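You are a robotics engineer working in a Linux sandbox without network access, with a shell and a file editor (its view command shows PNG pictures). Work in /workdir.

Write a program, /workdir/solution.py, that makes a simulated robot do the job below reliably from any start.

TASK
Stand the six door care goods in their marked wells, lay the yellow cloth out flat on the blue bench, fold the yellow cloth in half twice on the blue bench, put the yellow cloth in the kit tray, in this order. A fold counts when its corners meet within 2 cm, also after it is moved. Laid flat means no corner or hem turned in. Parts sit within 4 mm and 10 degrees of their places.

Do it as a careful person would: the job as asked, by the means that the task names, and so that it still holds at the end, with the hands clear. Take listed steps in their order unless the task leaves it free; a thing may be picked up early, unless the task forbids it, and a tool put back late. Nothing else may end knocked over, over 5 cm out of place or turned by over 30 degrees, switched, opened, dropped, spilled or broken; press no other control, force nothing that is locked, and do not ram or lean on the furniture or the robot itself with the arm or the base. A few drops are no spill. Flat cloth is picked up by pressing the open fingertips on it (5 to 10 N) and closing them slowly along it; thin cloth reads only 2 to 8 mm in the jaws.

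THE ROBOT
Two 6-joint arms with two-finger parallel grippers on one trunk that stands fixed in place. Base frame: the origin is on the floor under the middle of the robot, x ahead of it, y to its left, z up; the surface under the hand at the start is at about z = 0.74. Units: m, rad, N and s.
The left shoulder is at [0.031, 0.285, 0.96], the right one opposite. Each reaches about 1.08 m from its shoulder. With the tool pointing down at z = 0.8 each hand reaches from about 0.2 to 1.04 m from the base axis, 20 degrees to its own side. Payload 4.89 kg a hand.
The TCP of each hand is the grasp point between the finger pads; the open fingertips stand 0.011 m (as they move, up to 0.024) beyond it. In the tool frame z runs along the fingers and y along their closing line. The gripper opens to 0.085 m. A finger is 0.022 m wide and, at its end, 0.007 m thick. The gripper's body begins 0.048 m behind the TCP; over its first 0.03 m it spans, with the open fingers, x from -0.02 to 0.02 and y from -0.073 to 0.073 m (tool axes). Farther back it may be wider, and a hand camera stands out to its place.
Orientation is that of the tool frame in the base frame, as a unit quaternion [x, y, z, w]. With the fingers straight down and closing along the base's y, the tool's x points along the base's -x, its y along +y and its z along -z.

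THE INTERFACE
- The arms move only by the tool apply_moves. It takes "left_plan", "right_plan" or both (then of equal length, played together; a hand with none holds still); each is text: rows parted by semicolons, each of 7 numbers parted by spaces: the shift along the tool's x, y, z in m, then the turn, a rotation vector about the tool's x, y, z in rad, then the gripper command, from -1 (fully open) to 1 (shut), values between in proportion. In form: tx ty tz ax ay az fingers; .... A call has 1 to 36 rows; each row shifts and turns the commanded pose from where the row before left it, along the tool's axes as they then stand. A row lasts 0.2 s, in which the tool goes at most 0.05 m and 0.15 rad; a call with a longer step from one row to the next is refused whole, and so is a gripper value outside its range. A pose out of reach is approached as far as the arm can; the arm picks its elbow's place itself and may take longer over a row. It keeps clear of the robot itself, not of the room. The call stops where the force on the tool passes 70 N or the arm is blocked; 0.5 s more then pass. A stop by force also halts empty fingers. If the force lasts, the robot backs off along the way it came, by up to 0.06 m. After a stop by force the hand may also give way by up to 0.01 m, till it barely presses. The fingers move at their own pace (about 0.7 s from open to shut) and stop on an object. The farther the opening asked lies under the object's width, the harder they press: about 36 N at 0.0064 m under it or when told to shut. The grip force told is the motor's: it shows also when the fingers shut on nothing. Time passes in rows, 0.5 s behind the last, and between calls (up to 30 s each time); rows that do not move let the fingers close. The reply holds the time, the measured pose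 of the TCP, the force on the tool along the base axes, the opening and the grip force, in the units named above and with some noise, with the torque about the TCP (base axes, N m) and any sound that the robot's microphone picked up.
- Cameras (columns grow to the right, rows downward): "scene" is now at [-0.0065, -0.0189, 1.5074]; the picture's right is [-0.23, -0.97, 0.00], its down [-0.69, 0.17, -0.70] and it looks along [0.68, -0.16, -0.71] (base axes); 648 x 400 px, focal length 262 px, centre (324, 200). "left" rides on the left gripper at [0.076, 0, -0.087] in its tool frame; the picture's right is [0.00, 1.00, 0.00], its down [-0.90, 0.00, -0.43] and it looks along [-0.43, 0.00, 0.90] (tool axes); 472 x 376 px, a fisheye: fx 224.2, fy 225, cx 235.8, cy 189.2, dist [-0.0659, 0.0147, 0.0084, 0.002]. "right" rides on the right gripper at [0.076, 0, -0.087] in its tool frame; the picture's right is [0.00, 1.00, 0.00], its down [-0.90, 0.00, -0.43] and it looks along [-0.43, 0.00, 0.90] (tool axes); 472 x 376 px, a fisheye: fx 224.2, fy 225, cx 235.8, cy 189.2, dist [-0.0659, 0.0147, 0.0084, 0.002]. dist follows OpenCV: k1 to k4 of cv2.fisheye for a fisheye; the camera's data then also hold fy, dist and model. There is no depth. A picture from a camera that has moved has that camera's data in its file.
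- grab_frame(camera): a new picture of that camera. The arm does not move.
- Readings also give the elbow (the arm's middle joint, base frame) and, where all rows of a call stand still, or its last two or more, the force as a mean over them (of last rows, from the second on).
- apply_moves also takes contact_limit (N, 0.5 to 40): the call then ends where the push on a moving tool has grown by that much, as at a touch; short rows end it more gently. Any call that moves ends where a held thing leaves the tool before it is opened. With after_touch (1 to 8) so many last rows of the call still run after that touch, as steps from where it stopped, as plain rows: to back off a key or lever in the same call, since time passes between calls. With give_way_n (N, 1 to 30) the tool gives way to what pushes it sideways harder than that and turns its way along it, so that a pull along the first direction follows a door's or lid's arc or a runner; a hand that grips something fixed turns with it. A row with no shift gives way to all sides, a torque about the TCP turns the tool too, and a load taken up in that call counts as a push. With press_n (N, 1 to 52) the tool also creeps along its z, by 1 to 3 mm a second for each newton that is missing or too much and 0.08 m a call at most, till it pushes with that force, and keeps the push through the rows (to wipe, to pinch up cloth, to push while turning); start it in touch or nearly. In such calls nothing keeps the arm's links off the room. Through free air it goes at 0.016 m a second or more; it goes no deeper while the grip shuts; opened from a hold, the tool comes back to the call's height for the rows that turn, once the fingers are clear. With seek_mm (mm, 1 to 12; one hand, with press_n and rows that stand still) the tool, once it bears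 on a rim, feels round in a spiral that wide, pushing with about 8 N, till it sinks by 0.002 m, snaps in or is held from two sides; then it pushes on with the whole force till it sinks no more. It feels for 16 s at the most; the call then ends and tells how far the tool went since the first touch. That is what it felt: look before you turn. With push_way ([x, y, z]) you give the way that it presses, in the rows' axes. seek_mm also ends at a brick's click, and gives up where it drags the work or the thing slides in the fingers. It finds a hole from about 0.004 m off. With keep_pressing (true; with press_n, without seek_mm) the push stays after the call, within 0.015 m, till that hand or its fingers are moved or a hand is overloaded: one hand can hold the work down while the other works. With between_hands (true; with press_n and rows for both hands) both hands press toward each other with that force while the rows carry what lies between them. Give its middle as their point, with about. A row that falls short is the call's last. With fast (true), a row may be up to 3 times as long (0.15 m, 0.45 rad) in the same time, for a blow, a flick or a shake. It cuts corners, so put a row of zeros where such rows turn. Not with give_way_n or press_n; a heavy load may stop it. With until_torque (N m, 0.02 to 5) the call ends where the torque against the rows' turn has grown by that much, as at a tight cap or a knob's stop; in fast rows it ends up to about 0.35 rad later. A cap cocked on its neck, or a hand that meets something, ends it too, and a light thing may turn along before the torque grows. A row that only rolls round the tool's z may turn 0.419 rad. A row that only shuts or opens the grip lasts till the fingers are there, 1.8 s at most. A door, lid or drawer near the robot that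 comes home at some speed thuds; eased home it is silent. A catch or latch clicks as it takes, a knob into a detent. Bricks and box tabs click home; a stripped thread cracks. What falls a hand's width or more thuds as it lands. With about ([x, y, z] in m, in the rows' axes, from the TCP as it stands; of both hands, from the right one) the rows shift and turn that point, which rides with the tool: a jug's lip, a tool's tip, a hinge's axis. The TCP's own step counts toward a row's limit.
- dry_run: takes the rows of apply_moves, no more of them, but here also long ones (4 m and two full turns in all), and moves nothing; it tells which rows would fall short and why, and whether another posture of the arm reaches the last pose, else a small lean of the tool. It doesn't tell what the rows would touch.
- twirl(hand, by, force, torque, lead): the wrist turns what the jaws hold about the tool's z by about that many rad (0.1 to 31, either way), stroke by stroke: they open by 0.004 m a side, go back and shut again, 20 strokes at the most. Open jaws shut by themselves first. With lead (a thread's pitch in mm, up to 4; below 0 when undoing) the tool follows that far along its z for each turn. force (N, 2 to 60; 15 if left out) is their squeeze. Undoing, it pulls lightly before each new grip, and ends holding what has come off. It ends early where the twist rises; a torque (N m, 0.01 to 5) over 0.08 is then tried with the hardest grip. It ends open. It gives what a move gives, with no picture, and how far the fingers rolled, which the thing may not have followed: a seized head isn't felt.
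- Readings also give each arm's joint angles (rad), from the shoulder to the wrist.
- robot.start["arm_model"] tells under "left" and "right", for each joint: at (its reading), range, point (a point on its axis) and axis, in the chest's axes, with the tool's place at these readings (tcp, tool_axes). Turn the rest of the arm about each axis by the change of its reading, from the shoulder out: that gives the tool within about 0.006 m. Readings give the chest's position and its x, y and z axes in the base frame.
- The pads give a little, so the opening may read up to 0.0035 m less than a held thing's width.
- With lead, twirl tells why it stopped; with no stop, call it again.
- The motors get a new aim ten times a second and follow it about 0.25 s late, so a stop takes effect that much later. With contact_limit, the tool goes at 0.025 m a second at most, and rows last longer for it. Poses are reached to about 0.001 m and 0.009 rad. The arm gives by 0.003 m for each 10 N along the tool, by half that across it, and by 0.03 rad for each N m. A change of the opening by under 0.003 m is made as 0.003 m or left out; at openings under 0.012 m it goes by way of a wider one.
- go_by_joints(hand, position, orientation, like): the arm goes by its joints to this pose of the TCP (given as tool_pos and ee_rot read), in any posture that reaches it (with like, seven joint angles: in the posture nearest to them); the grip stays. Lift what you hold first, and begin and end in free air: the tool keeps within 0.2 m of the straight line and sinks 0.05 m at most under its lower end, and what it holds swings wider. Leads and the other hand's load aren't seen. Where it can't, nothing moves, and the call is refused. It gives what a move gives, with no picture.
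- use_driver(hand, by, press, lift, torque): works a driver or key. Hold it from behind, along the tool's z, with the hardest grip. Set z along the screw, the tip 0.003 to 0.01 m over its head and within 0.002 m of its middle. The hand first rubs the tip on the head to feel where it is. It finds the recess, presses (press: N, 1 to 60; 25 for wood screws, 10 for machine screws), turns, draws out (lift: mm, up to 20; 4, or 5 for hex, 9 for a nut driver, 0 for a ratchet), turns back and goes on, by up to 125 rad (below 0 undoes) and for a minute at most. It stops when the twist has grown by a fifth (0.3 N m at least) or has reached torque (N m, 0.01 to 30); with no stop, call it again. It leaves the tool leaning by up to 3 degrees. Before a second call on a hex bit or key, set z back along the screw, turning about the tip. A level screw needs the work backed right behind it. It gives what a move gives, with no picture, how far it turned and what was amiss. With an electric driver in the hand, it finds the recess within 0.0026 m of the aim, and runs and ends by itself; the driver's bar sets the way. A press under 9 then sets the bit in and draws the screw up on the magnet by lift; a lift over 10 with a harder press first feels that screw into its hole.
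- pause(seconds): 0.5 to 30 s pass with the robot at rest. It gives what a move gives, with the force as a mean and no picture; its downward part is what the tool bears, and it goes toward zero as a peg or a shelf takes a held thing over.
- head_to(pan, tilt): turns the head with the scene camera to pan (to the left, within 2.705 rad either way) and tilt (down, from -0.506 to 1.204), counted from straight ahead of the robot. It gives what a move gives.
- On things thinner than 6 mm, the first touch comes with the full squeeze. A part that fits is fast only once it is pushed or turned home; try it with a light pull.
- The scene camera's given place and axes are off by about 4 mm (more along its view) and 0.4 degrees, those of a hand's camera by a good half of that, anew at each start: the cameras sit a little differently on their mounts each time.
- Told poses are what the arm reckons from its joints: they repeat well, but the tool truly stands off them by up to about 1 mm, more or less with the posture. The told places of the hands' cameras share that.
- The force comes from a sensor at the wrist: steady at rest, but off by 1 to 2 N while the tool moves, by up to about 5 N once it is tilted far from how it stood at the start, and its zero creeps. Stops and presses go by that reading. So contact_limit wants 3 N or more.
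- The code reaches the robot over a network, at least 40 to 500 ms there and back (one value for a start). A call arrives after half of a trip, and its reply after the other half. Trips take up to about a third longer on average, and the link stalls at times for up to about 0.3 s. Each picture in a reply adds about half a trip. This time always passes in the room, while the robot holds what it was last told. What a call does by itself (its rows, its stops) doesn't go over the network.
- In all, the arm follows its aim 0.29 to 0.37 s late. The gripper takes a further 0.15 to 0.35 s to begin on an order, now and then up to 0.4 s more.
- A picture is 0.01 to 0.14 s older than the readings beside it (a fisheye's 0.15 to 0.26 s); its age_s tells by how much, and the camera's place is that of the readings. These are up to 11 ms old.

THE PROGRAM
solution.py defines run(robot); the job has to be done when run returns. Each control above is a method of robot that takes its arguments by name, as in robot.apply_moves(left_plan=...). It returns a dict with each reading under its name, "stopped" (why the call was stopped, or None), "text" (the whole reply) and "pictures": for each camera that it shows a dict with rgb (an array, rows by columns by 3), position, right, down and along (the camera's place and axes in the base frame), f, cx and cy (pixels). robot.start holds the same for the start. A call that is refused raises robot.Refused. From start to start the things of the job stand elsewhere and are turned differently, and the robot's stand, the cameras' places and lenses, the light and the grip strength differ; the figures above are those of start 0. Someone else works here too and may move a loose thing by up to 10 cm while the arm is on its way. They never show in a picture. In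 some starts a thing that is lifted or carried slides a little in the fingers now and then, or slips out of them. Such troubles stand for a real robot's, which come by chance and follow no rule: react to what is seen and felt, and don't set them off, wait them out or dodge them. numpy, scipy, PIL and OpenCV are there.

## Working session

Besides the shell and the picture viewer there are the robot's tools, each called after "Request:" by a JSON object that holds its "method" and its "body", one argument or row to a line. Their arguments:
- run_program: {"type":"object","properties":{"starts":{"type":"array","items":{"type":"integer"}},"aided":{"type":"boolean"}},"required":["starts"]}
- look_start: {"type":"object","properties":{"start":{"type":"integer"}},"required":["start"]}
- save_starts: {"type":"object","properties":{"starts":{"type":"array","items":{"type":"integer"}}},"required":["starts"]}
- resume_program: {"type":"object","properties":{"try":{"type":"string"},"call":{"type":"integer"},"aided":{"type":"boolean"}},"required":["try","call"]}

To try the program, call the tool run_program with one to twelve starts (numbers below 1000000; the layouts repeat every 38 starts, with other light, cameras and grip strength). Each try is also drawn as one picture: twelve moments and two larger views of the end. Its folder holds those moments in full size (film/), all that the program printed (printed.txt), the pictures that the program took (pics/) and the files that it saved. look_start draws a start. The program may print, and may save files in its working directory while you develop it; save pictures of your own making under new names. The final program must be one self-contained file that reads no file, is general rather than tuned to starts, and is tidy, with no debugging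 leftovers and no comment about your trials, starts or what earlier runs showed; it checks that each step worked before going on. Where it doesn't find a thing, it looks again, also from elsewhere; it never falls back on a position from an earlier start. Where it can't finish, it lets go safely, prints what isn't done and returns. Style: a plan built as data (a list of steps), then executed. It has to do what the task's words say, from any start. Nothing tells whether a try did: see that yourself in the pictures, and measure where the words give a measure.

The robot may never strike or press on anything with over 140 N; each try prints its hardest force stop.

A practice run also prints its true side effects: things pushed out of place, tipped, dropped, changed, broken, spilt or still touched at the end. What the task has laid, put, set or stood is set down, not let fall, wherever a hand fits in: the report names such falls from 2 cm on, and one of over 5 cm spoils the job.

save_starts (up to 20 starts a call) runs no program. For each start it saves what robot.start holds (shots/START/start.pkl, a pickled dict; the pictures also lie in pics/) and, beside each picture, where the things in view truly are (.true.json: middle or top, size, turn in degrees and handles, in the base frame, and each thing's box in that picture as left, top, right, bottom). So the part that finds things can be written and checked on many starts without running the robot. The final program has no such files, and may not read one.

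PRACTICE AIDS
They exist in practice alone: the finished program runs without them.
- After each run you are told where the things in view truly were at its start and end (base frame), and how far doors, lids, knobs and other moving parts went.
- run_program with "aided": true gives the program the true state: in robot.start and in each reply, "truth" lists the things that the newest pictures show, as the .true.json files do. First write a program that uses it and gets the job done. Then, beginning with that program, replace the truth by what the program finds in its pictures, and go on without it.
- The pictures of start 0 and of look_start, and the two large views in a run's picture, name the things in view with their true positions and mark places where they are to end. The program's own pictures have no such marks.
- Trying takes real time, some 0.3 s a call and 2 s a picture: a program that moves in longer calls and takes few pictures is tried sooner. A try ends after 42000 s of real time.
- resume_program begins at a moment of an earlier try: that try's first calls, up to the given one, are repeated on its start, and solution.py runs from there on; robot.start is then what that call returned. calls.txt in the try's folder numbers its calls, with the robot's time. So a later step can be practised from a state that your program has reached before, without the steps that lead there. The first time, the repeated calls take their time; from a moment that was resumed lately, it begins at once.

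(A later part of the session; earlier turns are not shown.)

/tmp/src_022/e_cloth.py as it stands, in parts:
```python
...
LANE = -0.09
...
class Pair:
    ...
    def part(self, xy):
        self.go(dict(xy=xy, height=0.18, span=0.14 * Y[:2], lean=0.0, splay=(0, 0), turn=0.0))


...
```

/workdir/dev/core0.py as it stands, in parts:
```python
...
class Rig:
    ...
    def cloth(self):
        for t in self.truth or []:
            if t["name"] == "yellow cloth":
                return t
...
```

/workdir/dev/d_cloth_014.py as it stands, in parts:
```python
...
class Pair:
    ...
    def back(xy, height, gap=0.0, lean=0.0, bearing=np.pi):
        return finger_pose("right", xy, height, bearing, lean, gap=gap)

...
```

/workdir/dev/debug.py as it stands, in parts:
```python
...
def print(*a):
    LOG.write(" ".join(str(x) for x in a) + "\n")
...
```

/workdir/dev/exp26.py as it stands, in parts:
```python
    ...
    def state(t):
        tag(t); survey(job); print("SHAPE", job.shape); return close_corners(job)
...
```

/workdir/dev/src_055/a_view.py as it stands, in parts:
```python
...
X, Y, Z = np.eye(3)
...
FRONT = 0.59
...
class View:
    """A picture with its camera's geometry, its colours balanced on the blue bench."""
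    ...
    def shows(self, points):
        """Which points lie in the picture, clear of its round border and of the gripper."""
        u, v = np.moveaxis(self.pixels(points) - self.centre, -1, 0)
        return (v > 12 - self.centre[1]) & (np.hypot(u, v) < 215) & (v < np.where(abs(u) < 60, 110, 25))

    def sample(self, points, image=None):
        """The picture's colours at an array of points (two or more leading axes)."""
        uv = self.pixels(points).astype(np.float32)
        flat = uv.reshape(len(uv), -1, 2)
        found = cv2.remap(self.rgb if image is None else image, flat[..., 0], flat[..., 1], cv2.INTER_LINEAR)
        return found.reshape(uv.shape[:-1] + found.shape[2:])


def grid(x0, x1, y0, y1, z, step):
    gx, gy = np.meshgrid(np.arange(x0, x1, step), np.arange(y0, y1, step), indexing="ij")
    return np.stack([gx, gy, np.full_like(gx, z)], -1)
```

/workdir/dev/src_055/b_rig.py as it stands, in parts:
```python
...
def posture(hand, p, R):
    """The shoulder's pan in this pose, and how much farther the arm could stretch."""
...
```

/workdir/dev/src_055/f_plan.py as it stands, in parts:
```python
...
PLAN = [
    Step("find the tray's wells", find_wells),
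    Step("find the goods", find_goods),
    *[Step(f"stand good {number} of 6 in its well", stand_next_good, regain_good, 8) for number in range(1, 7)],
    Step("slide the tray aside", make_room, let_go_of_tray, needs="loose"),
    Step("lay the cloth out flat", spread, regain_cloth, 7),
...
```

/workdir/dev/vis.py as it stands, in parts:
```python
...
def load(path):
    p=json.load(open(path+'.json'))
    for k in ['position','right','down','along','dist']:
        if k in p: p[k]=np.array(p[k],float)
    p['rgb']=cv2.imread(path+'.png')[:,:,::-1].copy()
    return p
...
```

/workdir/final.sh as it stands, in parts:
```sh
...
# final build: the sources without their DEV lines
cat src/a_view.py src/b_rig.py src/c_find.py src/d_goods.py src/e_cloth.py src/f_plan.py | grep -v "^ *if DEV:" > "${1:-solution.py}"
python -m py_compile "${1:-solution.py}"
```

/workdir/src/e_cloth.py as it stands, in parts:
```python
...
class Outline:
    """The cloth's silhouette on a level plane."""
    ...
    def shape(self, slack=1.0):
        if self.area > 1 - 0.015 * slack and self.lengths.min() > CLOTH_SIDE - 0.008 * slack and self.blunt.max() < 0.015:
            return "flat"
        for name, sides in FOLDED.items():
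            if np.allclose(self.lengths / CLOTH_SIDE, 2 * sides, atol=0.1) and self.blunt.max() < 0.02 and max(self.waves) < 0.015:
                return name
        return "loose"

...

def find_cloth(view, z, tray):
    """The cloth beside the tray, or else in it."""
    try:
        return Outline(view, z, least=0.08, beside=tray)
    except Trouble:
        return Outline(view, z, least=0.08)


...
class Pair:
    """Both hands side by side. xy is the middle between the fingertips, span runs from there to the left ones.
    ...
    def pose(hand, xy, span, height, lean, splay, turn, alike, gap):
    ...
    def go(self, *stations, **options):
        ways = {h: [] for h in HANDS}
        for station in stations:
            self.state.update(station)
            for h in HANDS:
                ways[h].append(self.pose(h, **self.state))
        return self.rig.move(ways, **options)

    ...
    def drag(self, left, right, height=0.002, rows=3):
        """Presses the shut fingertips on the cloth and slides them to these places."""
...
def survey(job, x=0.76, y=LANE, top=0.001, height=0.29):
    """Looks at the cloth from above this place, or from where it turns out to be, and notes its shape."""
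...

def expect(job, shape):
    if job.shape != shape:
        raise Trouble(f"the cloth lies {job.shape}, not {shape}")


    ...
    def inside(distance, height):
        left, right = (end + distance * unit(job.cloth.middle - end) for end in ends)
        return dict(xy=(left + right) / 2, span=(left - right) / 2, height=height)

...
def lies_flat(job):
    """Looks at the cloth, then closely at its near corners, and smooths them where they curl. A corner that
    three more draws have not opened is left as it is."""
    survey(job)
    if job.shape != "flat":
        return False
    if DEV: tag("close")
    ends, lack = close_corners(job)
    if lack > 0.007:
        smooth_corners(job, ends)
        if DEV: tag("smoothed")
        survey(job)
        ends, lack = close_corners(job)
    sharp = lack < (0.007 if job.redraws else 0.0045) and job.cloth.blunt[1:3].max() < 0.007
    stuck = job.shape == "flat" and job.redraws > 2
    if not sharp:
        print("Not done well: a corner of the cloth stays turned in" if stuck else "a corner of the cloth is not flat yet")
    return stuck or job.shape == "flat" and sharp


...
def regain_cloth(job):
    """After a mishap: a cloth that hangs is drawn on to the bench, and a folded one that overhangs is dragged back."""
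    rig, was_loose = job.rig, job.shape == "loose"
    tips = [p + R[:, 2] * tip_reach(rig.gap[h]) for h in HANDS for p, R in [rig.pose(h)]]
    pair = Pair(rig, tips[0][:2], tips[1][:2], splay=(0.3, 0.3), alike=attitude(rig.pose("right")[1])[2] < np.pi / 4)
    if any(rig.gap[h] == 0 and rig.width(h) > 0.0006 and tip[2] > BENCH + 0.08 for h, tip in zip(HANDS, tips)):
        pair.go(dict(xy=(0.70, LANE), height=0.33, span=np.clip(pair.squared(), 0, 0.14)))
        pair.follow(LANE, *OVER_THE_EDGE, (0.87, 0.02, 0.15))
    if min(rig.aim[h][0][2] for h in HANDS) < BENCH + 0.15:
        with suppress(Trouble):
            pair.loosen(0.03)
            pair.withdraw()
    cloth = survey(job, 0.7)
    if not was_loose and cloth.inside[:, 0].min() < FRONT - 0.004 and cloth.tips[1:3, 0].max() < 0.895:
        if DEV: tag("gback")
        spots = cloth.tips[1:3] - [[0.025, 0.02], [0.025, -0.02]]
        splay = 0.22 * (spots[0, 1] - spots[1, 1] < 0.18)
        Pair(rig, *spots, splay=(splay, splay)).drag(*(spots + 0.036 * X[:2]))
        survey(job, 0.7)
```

Request:
{"method": "run_program", "body": {
  "starts": [172,173,174,175,176,177,178,179,180,208,213,246]
}}

```text
start 172: the program ran to its end; ended at 887 s after 476 calls; force stops 0; side effects: none; picture: runs/055_start172/film.png
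truly, at the start (base frame, m): white wax stick middle [0.742, 0.336, 0.767], turned 145.0 degrees; beige wax stick middle [0.63, 0.332, 0.767], turned 95.0 degrees; red wax stick middle [0.677, 0.357, 0.767], turned -67.0 degrees; brown wax stick middle [0.816, 0.381, 0.767], turned 94.0 degrees; door oil bottle middle [0.804, 0.081, 0.78], turned 44.0 degrees; green wax tin middle [0.719, 0.1, 0.757], turned -37.0 degrees; yellow cloth middle [0.864, -0.058, 0.756], its own corners [[0.804, 0.007, 0.741], [0.757, -0.053, 0.752], [0.95, -0.097, 0.741], [0.949, 0.017, 0.741]], 29% lying open; blue bench top [0.84, -0.08, 0.74], turned -90.0 degrees; kit tray top [0.762, -0.33, 0.746], turned -90.0 degrees; kit tray middle [0.795, -0.33, 0.755], turned -90.0 degrees; care kit leaflet middle [0.969, 0.304, 0.873], turned -90.0 degrees
truly, at the end (base frame, m): white wax stick middle [0.899, -0.236, 0.773], turned 147.0 degrees; beige wax stick middle [0.899, -0.267, 0.773], turned 104.0 degrees; red wax stick middle [0.899, -0.298, 0.773], turned -67.0 degrees; brown wax stick middle [0.898, -0.329, 0.773], turned 97.0 degrees; door oil bottle middle [0.898, -0.366, 0.786], turned 44.0 degrees; green wax tin middle [0.898, -0.413, 0.763], turned -30.0 degrees; yellow cloth middle [0.758, -0.332, 0.749], its own corners [[0.689, -0.405, 0.749], [0.693, -0.407, 0.747], [0.689, -0.406, 0.747], [0.691, -0.405, 0.748]], 26% lying open; blue bench top [0.84, -0.08, 0.74], turned -90.0 degrees; kit tray top [0.76, -0.331, 0.746], turned -90.0 degrees; kit tray middle [0.793, -0.331, 0.755], turned -90.0 degrees; care kit leaflet middle [0.969, 0.304, 0.873], turned -90.0 degrees
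stand good 1 of 6 in its well: the green wax tin is not in the jaws

start 173: the program ran to its end; ended at 864 s after 427 calls; force stops 0; side effects: none; picture: runs/055_start173/film.png
truly, at the start (base frame, m): white wax stick middle [0.797, 0.252, 0.767], turned -62.0 degrees; beige wax stick middle [0.763, 0.301, 0.767], turned 130.0 degrees; red wax stick middle [0.709, 0.142, 0.767], turned 124.0 degrees; brown wax stick middle [0.818, 0.4, 0.767], turned -175.0 degrees; door oil bottle middle [0.663, 0.226, 0.78], turned 128.0 degrees; green wax tin middle [0.833, 0.324, 0.757], turned 124.0 degrees; yellow cloth middle [0.898, -0.076, 0.756], its own corners [[0.82, 0.005, 0.741], [0.789, -0.06, 0.75], [0.973, -0.118, 0.741], [0.972, -0.004, 0.747]], 32% lying open; blue bench top [0.84, -0.08, 0.74], turned -90.0 degrees; kit tray top [0.762, -0.33, 0.746], turned -90.0 degrees; care kit leaflet middle [0.991, 0.288, 0.873], turned -91.0 degrees; kit tray middle [0.795, -0.33, 0.755], turned -90.0 degrees
truly, at the end (base frame, m): white wax stick middle [0.899, -0.237, 0.773], turned -66.0 degrees; beige wax stick middle [0.899, -0.268, 0.773], turned 130.0 degrees; red wax stick middle [0.899, -0.299, 0.773], turned 128.0 degrees; brown wax stick middle [0.899, -0.33, 0.773], turned -176.0 degrees; door oil bottle middle [0.899, -0.367, 0.786], turned 130.0 degrees; green wax tin middle [0.897, -0.414, 0.763], turned 123.0 degrees; yellow cloth middle [0.756, -0.331, 0.749], its own corners [[0.687, -0.406, 0.748], [0.685, -0.397, 0.748], [0.687, -0.401, 0.747], [0.688, -0.401, 0.749]], 27% lying open; blue bench top [0.84, -0.08, 0.74], turned -90.0 degrees; kit tray top [0.759, -0.33, 0.746], turned -90.0 degrees; kit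 tray middle [0.792, -0.33, 0.755], turned -90.0 degrees; care kit leaflet middle [0.991, 0.288, 0.873], turned -91.0 degrees

start 174: the program ran to its end; ended at 1074 s after 478 calls; force stops 0; side effects: none; picture: runs/055_start174/film.png
truly, at the start (base frame, m): white wax stick middle [0.652, 0.042, 0.767], turned 76.0 degrees; beige wax stick middle [0.685, 0.422, 0.767], turned -149.0 degrees; red wax stick middle [0.763, 0.09, 0.767], turned 4.0 degrees; brown wax stick middle [0.699, 0.178, 0.767], turned -63.0 degrees; door oil bottle middle [0.798, 0.294, 0.78], turned -113.0 degrees; green wax tin middle [0.707, 0.255, 0.757], turned 25.0 degrees; yellow cloth middle [0.86, -0.025, 0.757], its own corners [[0.763, 0.044, 0.741], [0.757, -0.031, 0.749], [0.95, -0.068, 0.741], [0.958, 0.046, 0.741]], 29% lying open; blue bench top [0.84, -0.08, 0.74], turned -90.0 degrees; kit tray top [0.762, -0.33, 0.746], turned -90.0 degrees; kit tray middle [0.795, -0.33, 0.755], turned -90.0 degrees; care kit leaflet middle [0.987, 0.3, 0.873], turned -90.0 degrees
truly, at the end (base frame, m): white wax stick middle [0.902, -0.237, 0.773], turned 75.0 degrees; beige wax stick middle [0.902, -0.268, 0.773], turned -151.0 degrees; red wax stick middle [0.902, -0.299, 0.773], turned 3.0 degrees; brown wax stick middle [0.902, -0.33, 0.773], turned -65.0 degrees; door oil bottle middle [0.902, -0.367, 0.786], turned -85.0 degrees; green wax tin middle [0.9, -0.415, 0.763], turned 26.0 degrees; yellow cloth middle [0.759, -0.332, 0.749], its own corners [[0.689, -0.404, 0.75], [0.69, -0.401, 0.747], [0.688, -0.402, 0.748], [0.689, -0.402, 0.749]], 25% lying open; blue bench top [0.84, -0.08, 0.74], turned -90.0 degrees; kit tray top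 [0.762, -0.33, 0.746], turned -90.0 degrees; kit tray middle [0.795, -0.33, 0.755], turned -90.0 degrees; care kit leaflet middle [0.987, 0.3, 0.873], turned -90.0 degrees
stand good 2 of 6 in its well: stopped in row 4 (right hand): the held thing left the tool; the commanded pose is now the measured one
stand good 5 of 6 in its well: stopped in row 28 (right hand): the held thing left the tool; the commanded pose is now the measured one

start 175: the program ran to its end; ended at 884 s after 477 calls; force stops 0; side effects: none; picture: runs/055_start175/film.png
truly, at the start (base frame, m): white wax stick middle [0.839, 0.301, 0.767], turned -57.0 degrees; beige wax stick middle [0.692, 0.3, 0.767], turned 96.0 degrees; red wax stick middle [0.688, 0.52, 0.767], turned -93.0 degrees; brown wax stick middle [0.76, 0.567, 0.767], turned -137.0 degrees; door oil bottle middle [0.833, 0.231, 0.78], turned -74.0 degrees; green wax tin middle [0.687, 0.401, 0.757], turned 127.0 degrees; yellow cloth middle [0.798, 0.031, 0.756], its own corners [[0.751, 0.09, 0.741], [0.694, 0.043, 0.753], [0.879, -0.04, 0.741], [0.837, 0.101, 0.748]], 30% lying open; blue bench top [0.84, 0.02, 0.74], turned -90.0 degrees; kit tray top [0.762, -0.23, 0.746], turned -90.0 degrees; care kit leaflet middle [0.972, 0.386, 0.873], turned -90.0 degrees; kit tray middle [0.795, -0.23, 0.755], turned -90.0 degrees
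truly, at the end (base frame, m): white wax stick middle [0.9, -0.137, 0.773], turned -62.0 degrees; beige wax stick middle [0.9, -0.168, 0.773], turned 91.0 degrees; red wax stick middle [0.9, -0.199, 0.773], turned -93.0 degrees; brown wax stick middle [0.9, -0.23, 0.773], turned -134.0 degrees; door oil bottle middle [0.9, -0.267, 0.786], turned -75.0 degrees; green wax tin middle [0.898, -0.314, 0.763], turned 133.0 degrees; yellow cloth middle [0.755, -0.23, 0.749], its own corners [[0.688, -0.302, 0.75], [0.685, -0.301, 0.747], [0.686, -0.301, 0.748], [0.684, -0.3, 0.748]], 27% lying open; blue bench top [0.84, 0.02, 0.74], turned -90.0 degrees; kit tray top [0.76, -0.23, 0.746], turned -90.0 degrees; kit tray middle [0.793, -0.23, 0.755], turned -90.0 degrees; care kit leaflet middle [0.972, 0.386, 0.873], turned -90.0 degrees
stand good 3 of 6 in its well: the green wax tin is no longer where it was

start 176: the program ran to its end; ended at 820 s after 471 calls; force stops 0; side effects: none; picture: runs/055_start176/film.png
truly, at the start (base frame, m): white wax stick middle [0.647, 0.322, 0.767], turned -137.0 degrees; beige wax stick middle [0.768, 0.382, 0.767], turned 61.0 degrees; red wax stick middle [0.81, 0.415, 0.767], turned -171.0 degrees; brown wax stick middle [0.768, 0.337, 0.767], turned -160.0 degrees; door oil bottle middle [0.671, 0.223, 0.78], turned 55.0 degrees; green wax tin middle [0.646, 0.07, 0.757], turned 119.0 degrees; yellow cloth middle [0.874, -0.09, 0.757], its own corners [[0.821, -0.016, 0.741], [0.779, -0.083, 0.756], [0.966, -0.153, 0.741], [0.917, -0.014, 0.742]], 27% lying open; blue bench top [0.84, -0.08, 0.74], turned -90.0 degrees; kit tray top [0.762, -0.33, 0.746], turned -90.0 degrees; care kit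 leaflet middle [0.961, 0.298, 0.873], turned -95.0 degrees; kit tray middle [0.795, -0.33, 0.755], turned -90.0 degrees
truly, at the end (base frame, m): white wax stick middle [0.9, -0.234, 0.773], turned -134.0 degrees; beige wax stick middle [0.9, -0.265, 0.773], turned 64.0 degrees; red wax stick middle [0.9, -0.296, 0.773], turned -167.0 degrees; brown wax stick middle [0.9, -0.327, 0.773], turned -156.0 degrees; door oil bottle middle [0.9, -0.364, 0.786], turned 61.0 degrees; green wax tin middle [0.9, -0.411, 0.763], turned 121.0 degrees; yellow cloth middle [0.758, -0.332, 0.749], its own corners [[0.685, -0.402, 0.748], [0.687, -0.398, 0.748], [0.686, -0.401, 0.747], [0.689, -0.402, 0.749]], 26% lying open; blue bench top [0.84, -0.08, 0.74], turned -90.0 degrees; kit tray top [0.762, -0.33, 0.746], turned -90.0 degrees; kit tray middle [0.795, -0.33, 0.755], turned -90.0 degrees; care kit leaflet middle [0.961, 0.298, 0.873], turned -95.0 degrees
stand good 3 of 6 in its well: stopped in row 9 (left hand): the held thing left the tool; the commanded pose is now the measured one
stand good 6 of 6 in its well: stopped in row 10 (right hand): the held thing left the tool; the commanded pose is now the measured one

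start 177: the program ran to its end; ended at 894 s after 459 calls; force stops 0; side effects: polishing cloth on the floor; picture: runs/055_start177/film.png
truly, at the start (base frame, m): white wax stick middle [0.7, 0.461, 0.767], turned -164.0 degrees; beige wax stick middle [0.856, 0.151, 0.767], turned -112.0 degrees; red wax stick middle [0.796, 0.1, 0.767], turned -91.0 degrees; brown wax stick middle [0.802, 0.146, 0.767], turned 129.0 degrees; door oil bottle middle [0.646, 0.248, 0.78], turned -14.0 degrees; green wax tin middle [0.686, 0.333, 0.757], turned -84.0 degrees; yellow cloth middle [0.849, -0.08, 0.757], its own corners [[0.789, -0.022, 0.741], [0.748, -0.074, 0.749], [0.931, -0.127, 0.741], [0.925, -0.001, 0.741]], 28% lying open; blue bench top [0.84, -0.08, 0.74], turned -90.0 degrees; kit tray top [0.762, -0.33, 0.746], turned -90.0 degrees; care kit leaflet middle [0.984, 0.308, 0.873], turned -91.0 degrees; kit tray middle [0.795, -0.33, 0.755], turned -90.0 degrees
truly, at the end (base frame, m): white wax stick middle [0.899, -0.334, 0.773], turned -162.0 degrees; beige wax stick middle [0.899, -0.365, 0.773], turned -112.0 degrees; yellow cloth middle [0.604, -0.126, 0.015], its own corners [[0.536, -0.069, 0.017], [0.581, -0.221, 0.001], [0.593, -0.133, 0.007], [0.681, 0.002, 0.013]], 27% lying open; blue bench top [0.84, -0.08, 0.74], turned -90.0 degrees; care kit leaflet middle [0.984, 0.308, 0.873], turned -91.0 degrees
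stand good 5 of 6 in its well: stopped in row 4 (left hand): the held thing left the tool; the commanded pose is now the measured one
lay the cloth out flat: stopped in row 10 (right hand): the held thing left the tool; the commanded pose is now the measured one
lay the cloth out flat: stopped in row 8 (right hand): the held thing left the tool; the commanded pose is now the measured one
lay the cloth out flat: a hand has missed the cloth or a layer of it
lay the cloth out flat: a hand has missed the cloth or a layer of it
lay the cloth out flat: the cloth is not in view
lay the cloth out flat: the cloth is not in view
lay the cloth out flat: the cloth is not in view
Not done: lay the cloth out flat; fold the cloth in half; turn the cloth lengthwise; fold the cloth in half again; slide the tray near; put the cloth in the tray; bring the tray to its own place

start 178: the program ran to its end; ended at 800 s after 440 calls; force stops 0; side effects: none; picture: runs/055_start178/film.png
truly, at the start (base frame, m): white wax stick middle [0.715, 0.133, 0.767], turned -125.0 degrees; beige wax stick middle [0.646, 0.179, 0.767], turned -145.0 degrees; red wax stick middle [0.713, 0.319, 0.767], turned 104.0 degrees; brown wax stick middle [0.687, 0.452, 0.767], turned -77.0 degrees; door oil bottle middle [0.806, 0.299, 0.78], turned -128.0 degrees; green wax tin middle [0.655, 0.384, 0.757], turned -114.0 degrees; yellow cloth middle [0.83, -0.054, 0.758], its own corners [[0.74, -0.022, 0.741], [0.745, -0.104, 0.75], [0.924, -0.054, 0.741], [0.831, 0.033, 0.742]], 25% lying open; blue bench top [0.84, -0.08, 0.74], turned -90.0 degrees; kit tray top [0.762, -0.33, 0.746], turned -90.0 degrees; kit tray middle [0.795, -0.33, 0.755], turned -90.0 degrees
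truly, at the end (base frame, m): white wax stick middle [0.901, -0.237, 0.773], turned -124.0 degrees; beige wax stick middle [0.901, -0.268, 0.773], turned -145.0 degrees; red wax stick middle [0.901, -0.299, 0.773], turned 104.0 degrees; brown wax stick middle [0.901, -0.33, 0.773], turned -78.0 degrees; door oil bottle middle [0.901, -0.368, 0.786], turned -128.0 degrees; green wax tin middle [0.901, -0.415, 0.763], turned -113.0 degrees; yellow cloth middle [0.76, -0.335, 0.749], its own corners [[0.691, -0.408, 0.749], [0.693, -0.404, 0.747], [0.69, -0.405, 0.748], [0.691, -0.407, 0.748]], 26% lying open; blue bench top [0.84, -0.08, 0.74], turned -90.0 degrees; kit tray top [0.763, -0.332, 0.746], turned -90.0 degrees; kit tray middle [0.796, -0.332, 0.755], turned -90.0 degrees; care kit leaflet middle [0.973, 0.303, 0.873], turned -92.0 degrees

start 179: the program ran to its end; ended at 1110 s after 520 calls; force stops 0; side effects: none; picture: runs/055_start179/film.png
truly, at the start (base frame, m): white wax stick middle [0.811, 0.25, 0.767], turned -149.0 degrees; beige wax stick middle [0.669, 0.294, 0.767], turned -56.0 degrees; red wax stick middle [0.661, 0.146, 0.767], turned -128.0 degrees; brown wax stick middle [0.736, 0.448, 0.767], turned -40.0 degrees; door oil bottle middle [0.822, 0.178, 0.78], turned 3.0 degrees; green wax tin middle [0.727, 0.149, 0.757], turned -30.0 degrees; yellow cloth middle [0.847, -0.071, 0.757], its own corners [[0.784, 0.017, 0.741], [0.748, -0.043, 0.748], [0.925, -0.131, 0.742], [0.91, -0.011, 0.741]], 30% lying open; kit tray top [0.762, -0.33, 0.746], turned -90.0 degrees; kit tray middle [0.795, -0.33, 0.755], turned -90.0 degrees; care kit leaflet middle [0.985, 0.299, 0.873], turned -91.0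 degrees
truly, at the end (base frame, m): white wax stick middle [0.901, -0.236, 0.773], turned -149.0 degrees; beige wax stick middle [0.901, -0.268, 0.773], turned -56.0 degrees; red wax stick middle [0.902, -0.298, 0.773], turned -128.0 degrees; brown wax stick middle [0.9, -0.329, 0.773], turned -40.0 degrees; door oil bottle middle [0.9, -0.365, 0.786], turned 4.0 degrees; green wax tin middle [0.899, -0.413, 0.763], turned -30.0 degrees; yellow cloth middle [0.759, -0.33, 0.749], its own corners [[0.69, -0.405, 0.747], [0.689, -0.396, 0.748], [0.69, -0.4, 0.747], [0.692, -0.403, 0.749]], 26% lying open; blue bench top [0.84, -0.08, 0.74], turned -90.0 degrees; kit tray top [0.762, -0.33, 0.746], turned -90.0 degrees; kit tray middle [0.795, -0.33, 0.755], turned -90.0 degrees; care kit leaflet middle [0.985, 0.299, 0.873], turned -91.0 degrees
lay the cloth out flat: stopped in row 5 (left hand): the held thing left the tool; the commanded pose is now the measured one
lay the cloth out flat: stopped in row 4 (left hand): the held thing left the tool; the commanded pose is now the measured one
fold the cloth in half: the hem sits askew in the jaws

start 180: the program ran to its end; ended at 1075 s after 521 calls; force stops 0; side effects: none; picture: runs/055_start180/film.png
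truly, at the start (base frame, m): white wax stick middle [0.728, 0.287, 0.767], turned 119.0 degrees; beige wax stick middle [0.697, 0.203, 0.767], turned 116.0 degrees; red wax stick middle [0.778, 0.223, 0.767], turned 100.0 degrees; brown wax stick middle [0.838, 0.471, 0.767], turned 140.0 degrees; door oil bottle middle [0.779, 0.358, 0.78], turned 82.0 degrees; green wax tin middle [0.768, 0.161, 0.757], turned -65.0 degrees; yellow cloth middle [0.886, -0.021, 0.756], its own corners [[0.802, 0.039, 0.741], [0.791, -0.041, 0.749], [0.985, -0.041, 0.741], [0.892, 0.061, 0.741]], 27% lying open; blue bench top [0.84, -0.03, 0.74], turned -90.0 degrees; kit tray top [0.762, -0.28, 0.746], turned -90.0 degrees; care kit leaflet middle [0.979, 0.349, 0.873], turned -91.0 degrees; kit tray middle [0.795, -0.28, 0.755], turned -90.0 degrees
truly, at the end (base frame, m): white wax stick middle [0.901, -0.186, 0.773], turned 115.0 degrees; beige wax stick middle [0.901, -0.217, 0.773], turned 119.0 degrees; red wax stick middle [0.901, -0.248, 0.773], turned -41.0 degrees; brown wax stick middle [0.901, -0.279, 0.773], turned 138.0 degrees; door oil bottle middle [0.901, -0.316, 0.786], turned 83.0 degrees; green wax tin middle [0.899, -0.363, 0.763], turned -63.0 degrees; yellow cloth middle [0.757, -0.28, 0.749], its own corners [[0.689, -0.353, 0.748], [0.686, -0.35, 0.747], [0.685, -0.349, 0.747], [0.688, -0.35, 0.748]], 26% lying open; blue bench top [0.84, -0.03, 0.74], turned -90.0 degrees; kit tray top [0.761, -0.279, 0.746], turned -90.0 degrees; kit tray middle [0.794, -0.279, 0.755], turned -90.0 degrees; care kit leaflet middle [0.979, 0.349, 0.873], turned -91.0 degrees
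stand good 3 of 6 in its well: stopped in row 15 (right hand): the held thing left the tool; the commanded pose is now the measured one
lay the cloth out flat: a hand has missed the cloth or a layer of it

start 208: the program ran to its end; ended at 810 s after 442 calls; force stops 0; side effects: none; picture: runs/055_start208/film.png
truly, at the start (base frame, m): white wax stick middle [0.704, 0.334, 0.767], turned -31.0 degrees; beige wax stick middle [0.745, 0.456, 0.767], turned 87.0 degrees; red wax stick middle [0.684, 0.542, 0.767], turned 178.0 degrees; brown wax stick middle [0.825, 0.472, 0.767], turned -79.0 degrees; door oil bottle middle [0.724, 0.177, 0.78], turned 125.0 degrees; green wax tin middle [0.668, 0.418, 0.757], turned 25.0 degrees; yellow cloth middle [0.794, 0.05, 0.758], its own corners [[0.728, 0.094, 0.741], [0.699, 0.028, 0.746], [0.874, 0.035, 0.744], [0.797, 0.111, 0.758]], 29% lying open; blue bench top [0.84, 0.02, 0.74], turned -90.0 degrees; kit tray top [0.762, -0.23, 0.746], turned -90.0 degrees; kit tray middle [0.795, -0.23, 0.755], turned -90.0 degrees
truly, at the end (base frame, m): white wax stick middle [0.901, -0.135, 0.773], turned -31.0 degrees; beige wax stick middle [0.901, -0.166, 0.773], turned 80.0 degrees; red wax stick middle [0.901, -0.197, 0.773], turned 176.0 degrees; brown wax stick middle [0.901, -0.228, 0.773], turned -85.0 degrees; door oil bottle middle [0.901, -0.265, 0.786], turned 127.0 degrees; green wax tin middle [0.899, -0.312, 0.763], turned 26.0 degrees; yellow cloth middle [0.755, -0.229, 0.749], its own corners [[0.686, -0.301, 0.748], [0.684, -0.298, 0.747], [0.686, -0.301, 0.747], [0.687, -0.301, 0.749]], 27% lying open; blue bench top [0.84, 0.02, 0.74], turned -90.0 degrees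; kit tray top [0.761, -0.228, 0.746], turned -90.0 degrees; kit tray middle [0.794, -0.228, 0.755], turned -90.0 degrees

start 213: the program ran to its end; ended at 1060 s after 515 calls; force stops 0; side effects: none; picture: runs/055_start213/film.png
truly, at the start (base frame, m): white wax stick middle [0.838, 0.301, 0.767], turned -57.0 degrees; beige wax stick middle [0.692, 0.3, 0.767], turned 96.0 degrees; red wax stick middle [0.688, 0.52, 0.767], turned -93.0 degrees; brown wax stick middle [0.76, 0.567, 0.767], turned -137.0 degrees; door oil bottle middle [0.833, 0.231, 0.78], turned -74.0 degrees; green wax tin middle [0.687, 0.401, 0.757], turned 127.0 degrees; yellow cloth middle [0.798, 0.031, 0.756], its own corners [[0.751, 0.09, 0.741], [0.694, 0.043, 0.753], [0.879, -0.04, 0.741], [0.837, 0.101, 0.748]], 30% lying open; kit tray top [0.762, -0.23, 0.746], turned -90.0 degrees; kit tray middle [0.795, -0.23, 0.755], turned -90.0 degrees
truly, at the end (base frame, m): white wax stick middle [0.898, -0.138, 0.773], turned -59.0 degrees; beige wax stick middle [0.898, -0.169, 0.773], turned 88.0 degrees; red wax stick middle [0.898, -0.2, 0.773], turned -101.0 degrees; brown wax stick middle [0.898, -0.231, 0.773], turned -138.0 degrees; door oil bottle middle [0.897, -0.268, 0.786], turned -73.0 degrees; green wax tin middle [0.895, -0.315, 0.763], turned 129.0 degrees; yellow cloth middle [0.753, -0.234, 0.749], its own corners [[0.683, -0.304, 0.749], [0.683, -0.302, 0.748], [0.682, -0.304, 0.747], [0.685, -0.304, 0.75]], 27% lying open; blue bench top [0.84, 0.02, 0.74], turned -90.0 degrees; kit tray top [0.758, -0.231, 0.746], turned -90.0 degrees; kit tray middle [0.791, -0.231, 0.755], turned -90.0 degrees; care kit leaflet middle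 [0.972, 0.386, 0.873], turned -89.0 degrees
stand good 6 of 6 in its well: stopped in row 4 (left hand): the held thing left the tool; the commanded pose is now the measured one
fold the cloth in half: the hem sits askew in the jaws

start 246: the program ran to its end; ended at 889 s after 427 calls; force stops 0; side effects: polishing cloth on the floor; picture: runs/055_start246/film.png
truly, at the start (base frame, m): white wax stick middle [0.704, 0.334, 0.767], turned -31.0 degrees; beige wax stick middle [0.745, 0.456, 0.767], turned 87.0 degrees; red wax stick middle [0.684, 0.542, 0.767], turned 178.0 degrees; brown wax stick middle [0.825, 0.472, 0.767], turned -79.0 degrees; door oil bottle middle [0.724, 0.177, 0.78], turned 125.0 degrees; green wax tin middle [0.668, 0.418, 0.757], turned 25.0 degrees; yellow cloth middle [0.794, 0.05, 0.758], its own corners [[0.728, 0.094, 0.741], [0.699, 0.028, 0.746], [0.874, 0.035, 0.744], [0.797, 0.111, 0.758]], 29% lying open; blue bench top [0.84, 0.02, 0.74], turned -90.0 degrees; kit tray top [0.762, -0.23, 0.746], turned -90.0 degrees; kit tray middle [0.795, -0.23, 0.755], turned -90.0 degrees
truly, at the end (base frame, m): white wax stick middle [0.899, -0.333, 0.773], turned -22.0 degrees; beige wax stick middle [0.899, -0.364, 0.773], turned 89.0 degrees; red wax stick middle [0.899, -0.395, 0.773], turned -179.0 degrees; yellow cloth middle [0.592, -0.154, 0.012], its own corners [[0.662, -0.271, 0.001], [0.678, -0.239, 0.001], [0.626, 0.011, 0.001], [0.57, -0.043, 0.0]], 34% lying open; blue bench top [0.84, 0.02, 0.74], turned -90.0 degrees
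lay the cloth out flat: a hand has missed the cloth or a layer of it
lay the cloth out flat: a hand has missed the cloth or a layer of it
lay the cloth out flat: a hand has missed the cloth or a layer of it
lay the cloth out flat: a hand has missed the cloth or a layer of it
lay the cloth out flat: the cloth is not in view
lay the cloth out flat: the cloth is not in view
lay the cloth out flat: the cloth is not in view
Not done: lay the cloth out flat; fold the cloth in half; turn the cloth lengthwise; fold the cloth in half again; slide the tray near; put the cloth in the tray; bring the tray to its own place
```

```bash
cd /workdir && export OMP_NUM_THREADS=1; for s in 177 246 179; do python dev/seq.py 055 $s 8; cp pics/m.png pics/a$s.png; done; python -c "
import cv2,numpy as np
cv2.imwrite('pics/m.png',cv2.resize(np.vstack([cv2.imread(f'pics/a{s}.png') for s in (177,246,179)]),None,fx=.8,fy=.8,interpolation=cv2.INTER_AREA))"; for s in 177 246; do ls runs/055_start$s/pics/*.png | awk -F/ '{print $NF}' | sort -n | awk -F_ '$1>=320' | tr '\n' ' '; echo; done
```

```text
322_right.png 332_right.png 341_right.png 344_right.png 348_right.png 357_right.png 382_right.png 385_right.png 388_right.png 397_right.png 421_right.png 425_right.png 445_right.png 448_right.png 451_right.png 460_right.png 480_right.png 483_right.png 486_right.png 489_right.png 492_right.png 496_right.png 499_right.png 502_right.png 505_right.png 508_right.png 511_right.png 514_right.png 
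324_right.png 333_right.png 337_right.png 340_right.png 349_right.png 369_right.png 372_right.png 393_right.png 396_right.png 423_right.png 426_right.png 446_right.png 449_right.png 452_right.png 455_right.png 458_right.png 462_right.png 465_right.png 468_right.png 471_right.png 474_right.png 477_right.png 480_right.png 
```

View /workdir/pics/m.png

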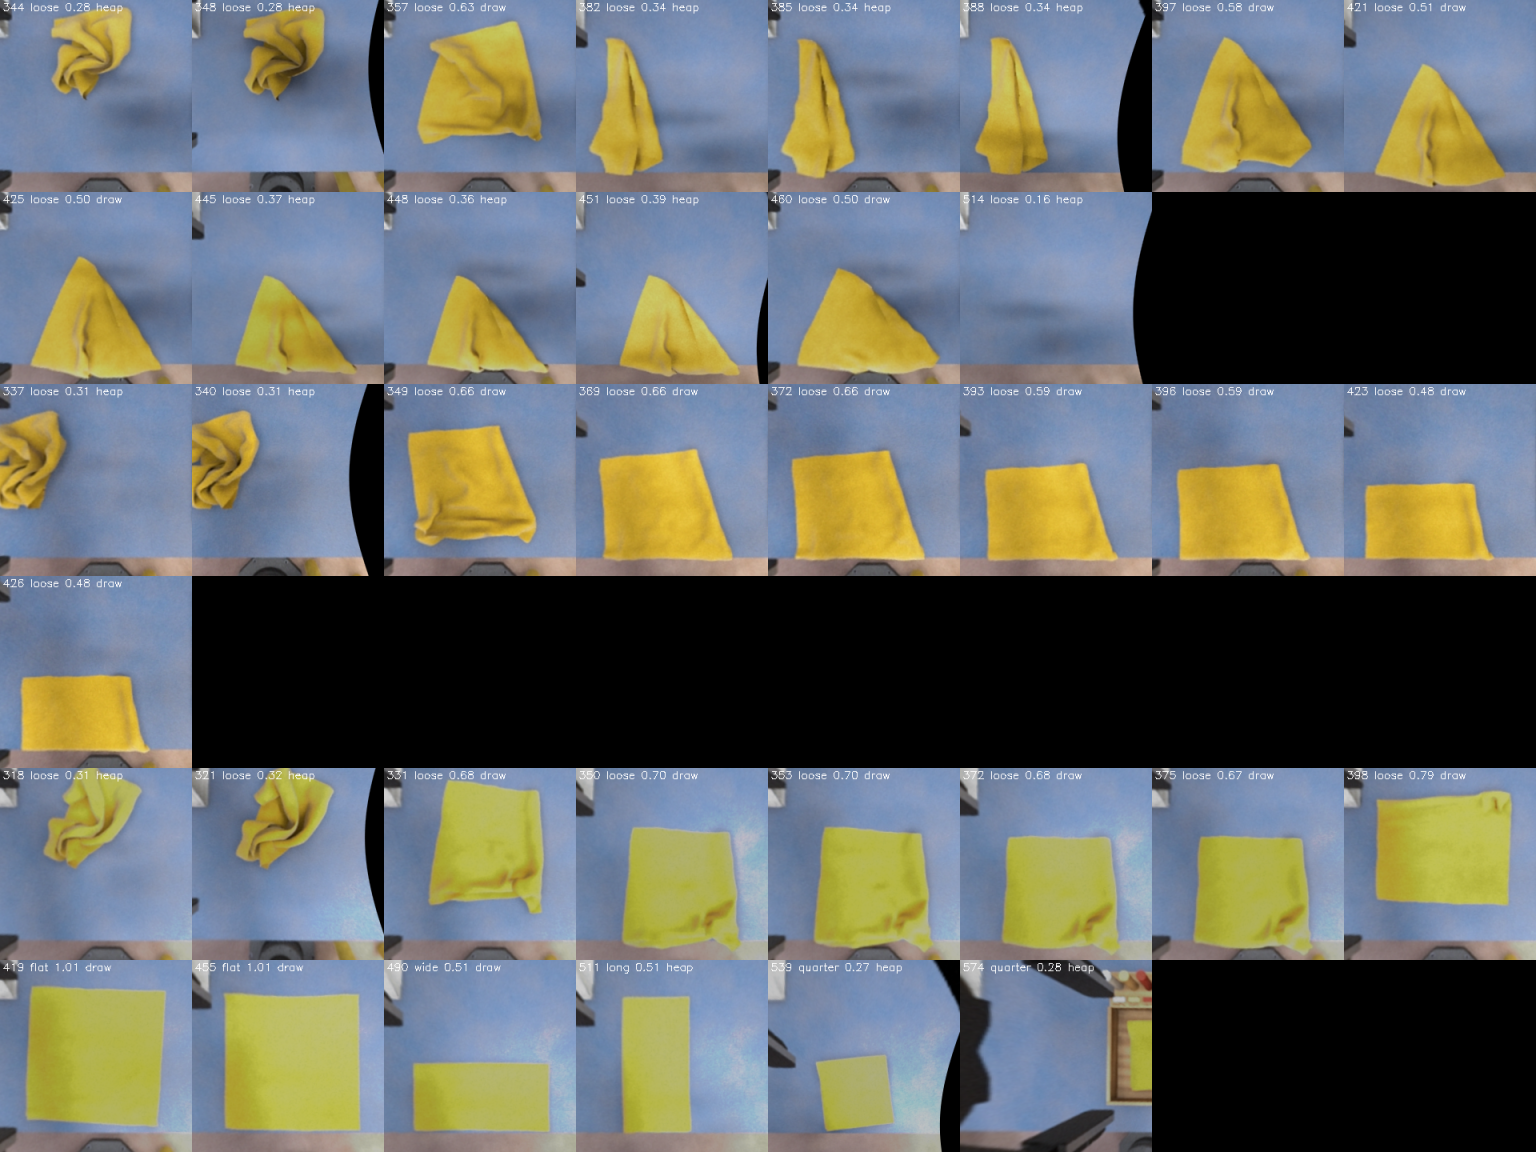

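```bash
cd /workdir && export OMP_NUM_THREADS=1
cat > dev/over.py <<'E'
# over.py : outlines of all wide surveys of the unaided runs -> dev/outl.pkl; how far they reach over the front edge
import sys,glob,json,pickle,numpy as np,cv2
from multiprocessing import Pool
sys.path.insert(0,'/workdir'); import solution as S
def one(d):
    out=[]
    for f in sorted(glob.glob(d+'/pics/*_right.json'),key=lambda f:int(f.split('/')[-1].split('_')[0])):
        p=json.load(open(f)); z=p['position'][2]
        if abs(p['right'][0]+1)>.02 or abs(z-1.117)>.006: continue
        p['rgb']=cv2.imread(f[:-4]+'png')[...,::-1]
        try: o=S.Outline(S.View(p),.741,least=.08)
        except S.Trouble: continue
        out.append((d.split('/')[-1],f.split('/')[-1][:3],f,{k:(np.float32(v) if k in('inside','depths') else v) for k,v in o.__dict__.items()},o.shape(1.5),p['position'][0]))
    return out
with Pool(4) as P: R=sum(P.map(one,sorted(glob.glob('/workdir/runs/049_start*')+glob.glob('/workdir/runs/05[345]_start*'))),[])
pickle.dump(R,open('/workdir/dev/outl.pkl','wb'))
import collections
H=collections.defaultdict(list)
for d,n,f,o,sh,cx in R:
    x=o['inside'][:,0]; m=round((x.min()-.59)*1000)
    if m<5: H[m].append(f"{d[-3:]}/{n}{sh[0]}")
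for m in sorted(H): print(m,*H[m])
E
python dev/over.py
```

```text
-60 160/443l
-42 160/426l 160/436l
-29 177/421l 179/372l
-28 177/425l
-23 141/600l 155/332l 160/483l 179/353l 179/375l
-22 141/574l 160/480l 160/486l
-21 179/350l
-19 141/528l 155/329l 177/445l 177/460l
-17 177/448l
-16 170/498q 170/646q 180/399l
-13 160/455l 160/468l 180/396l
-12 141/471l 170/649q
-11 152/483l
-10 143/413l 177/385l
-8 160/527l
-7 141/767l 160/530l 246/369l 246/372l 246/393l
-6 141/770l 246/396l 246/423l 246/426l
-5 148/444w 160/542l
-4 177/382l
-3 141/627l 173/412l
-2 141/536w 170/706l 170/712l 172/462l
-1 141/879l 170/709l 172/401f 176/457l
0 141/510w 179/511l
1 141/652l 141/655l 141/658l 144/397f 144/433w 148/518l 155/436l 168/454l
2 139/486l 141/420f 141/557l 154/440l 159/425l 171/488l 174/467l
3 141/640l 148/474l 150/500l 160/624l 164/472l 177/397l 178/424l
4 144/454l 148/468l 148/490l 148/493l 149/454l 157/460l 160/603w 164/451w 167/502l 171/467w 175/454l 178/363f 179/490w 208/416l
```

```bash
cd /workdir && export OMP_NUM_THREADS=1 && python - <<'E'
def sub(p,a,b):
    s=open(p).read(); assert s.count(a)==1,(p,a); open(p,'w').write(s.replace(a,b))
p='src/e_cloth.py'
sub(p,'''

def find_cloth(view, z, tray):''','''
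    def far_spots(self):
        """Left and right: places well inside the far end of its broad part."""
        inner = self.inside[self.depths > 0.018]
        rows = [inner[abs(inner[:, 0] - x) < self.STEP / 2] for x in np.unique(inner[:, 0]) if FRONT + 0.02 < x < 0.83]
        row = [row for row in rows if len(row) > 0.7 * max(map(len, rows))][-1]
        return row[[np.argmax(row[:, 1]), np.argmin(row[:, 1])]]


def find_cloth(view, z, tray):''')
sub(p,'''def expect(job, shape):''','''def drag_back(job):
    """Drags a cloth that hangs over the bench's edge farther on to the bench, till its near edge shows."""
    for _ in range(4):
        if job.cloth.inside[:, 0].min() > FRONT - 0.002:
            return
        if DEV: tag("gback")
        pair = Pair(job.rig, *job.cloth.far_spots())
        xy, span = pair.state["xy"], max(pair.state["span"][1], 0.021) * Y[:2]
        pair.state.update(span=span, splay=(np.interp(span[1], (0.03, 0.06, 0.1, 0.11), (0.35, 0.22, 0.22, 0)),) * 2)
        pair.go(dict(xy=np.minimum(xy, (0.75, np.inf)), span=np.maximum(span, 0.09 * Y[:2])), dict(xy=xy, span=span))
        goal = xy + [0.045, np.clip(LANE - xy[1], 0, 0.04)]
        pair.drag(goal + span, goal - span, rows=7)
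        survey(job, 0.7)


def expect(job, shape):''')
s=open(p).read(); a=s.index('    cloth = survey(job, 0.7)\n    if not was_loose')
s=s[:a]+'    survey(job, 0.7)\n    drag_back(job)\n'
s=s.replace('''    """After a mishap: a cloth that hangs is drawn on to the bench, and a folded one that overhangs is dragged back."""
    rig, was_loose = job.rig, job.shape == "loose"
''','''    """After a mishap: a cloth that hangs from a hand is drawn on to the bench, and one that overhangs is dragged back."""
    rig = job.rig
''')
open(p,'w').write(s)
sub(p,'''    survey(job)
    if job.shape != "flat":
        return False
''','''    survey(job)
    drag_back(job)
    if job.shape != "flat":
        return False
''')
E
./final.sh && cat > dev/spots.py <<'E'
import sys,json,pickle,numpy as np,cv2
sys.path.insert(0,'/workdir'); import solution as S
ims=[]
for d,n,f,o,sh,cx in pickle.load(open('/workdir/dev/outl.pkl','rb')):
    O=S.Outline.__new__(S.Outline); O.__dict__.update(o); O.inside=np.round(O.inside.astype(float),4)
    if O.inside[:,0].min()>.588 or n in('436','425','375','353','486','332','448','649','399','530','372','396','426','770','712'): continue
    sp=O.far_spots(); xy=sp.mean(0); half=max((sp[0,1]-sp[1,1])/2,.021); splay=np.interp(half,(.03,.06,.1,.11),(.35,.22,.22,0))
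    goal=xy+[.045,np.clip(S.LANE-xy[1],0,.04)]
    m=min(S.posture(h,*S.Pair.pose(h,q,half*S.Y[:2],ht,0,(splay,splay),0,False,0)[:2])[1] for h in S.HANDS for q,ht in((xy,.13),(xy,0),(goal,0)))
    p=json.load(open(f)); p['rgb']=cv2.imread(f[:-4]+'png')[...,::-1]
    im=np.clip(S.View(p).sample(S.grid(.53,.93,-.32,.08,.742,.0025)),0,255).astype(np.uint8)[::-1,::-1,::-1][:160,:160].copy()
    for q in sp: cv2.circle(im,(int((.08-q[1])/.0025),int((.93-q[0])/.0025)),3,(0,0,255),-1)
    cv2.putText(im,f'{d[-3:]}/{n} reach {m*1000:.0f}',(2,11),0,.4,(255,255,255),1); ims.append(im)
while len(ims)%9: ims.append(0*ims[0])
cv2.imwrite('/workdir/pics/m.png',np.vstack([np.hstack(ims[i:i+9]) for i in range(0,len(ims),9)]))
E
python dev/spots.py
```

```text
(no output)
```

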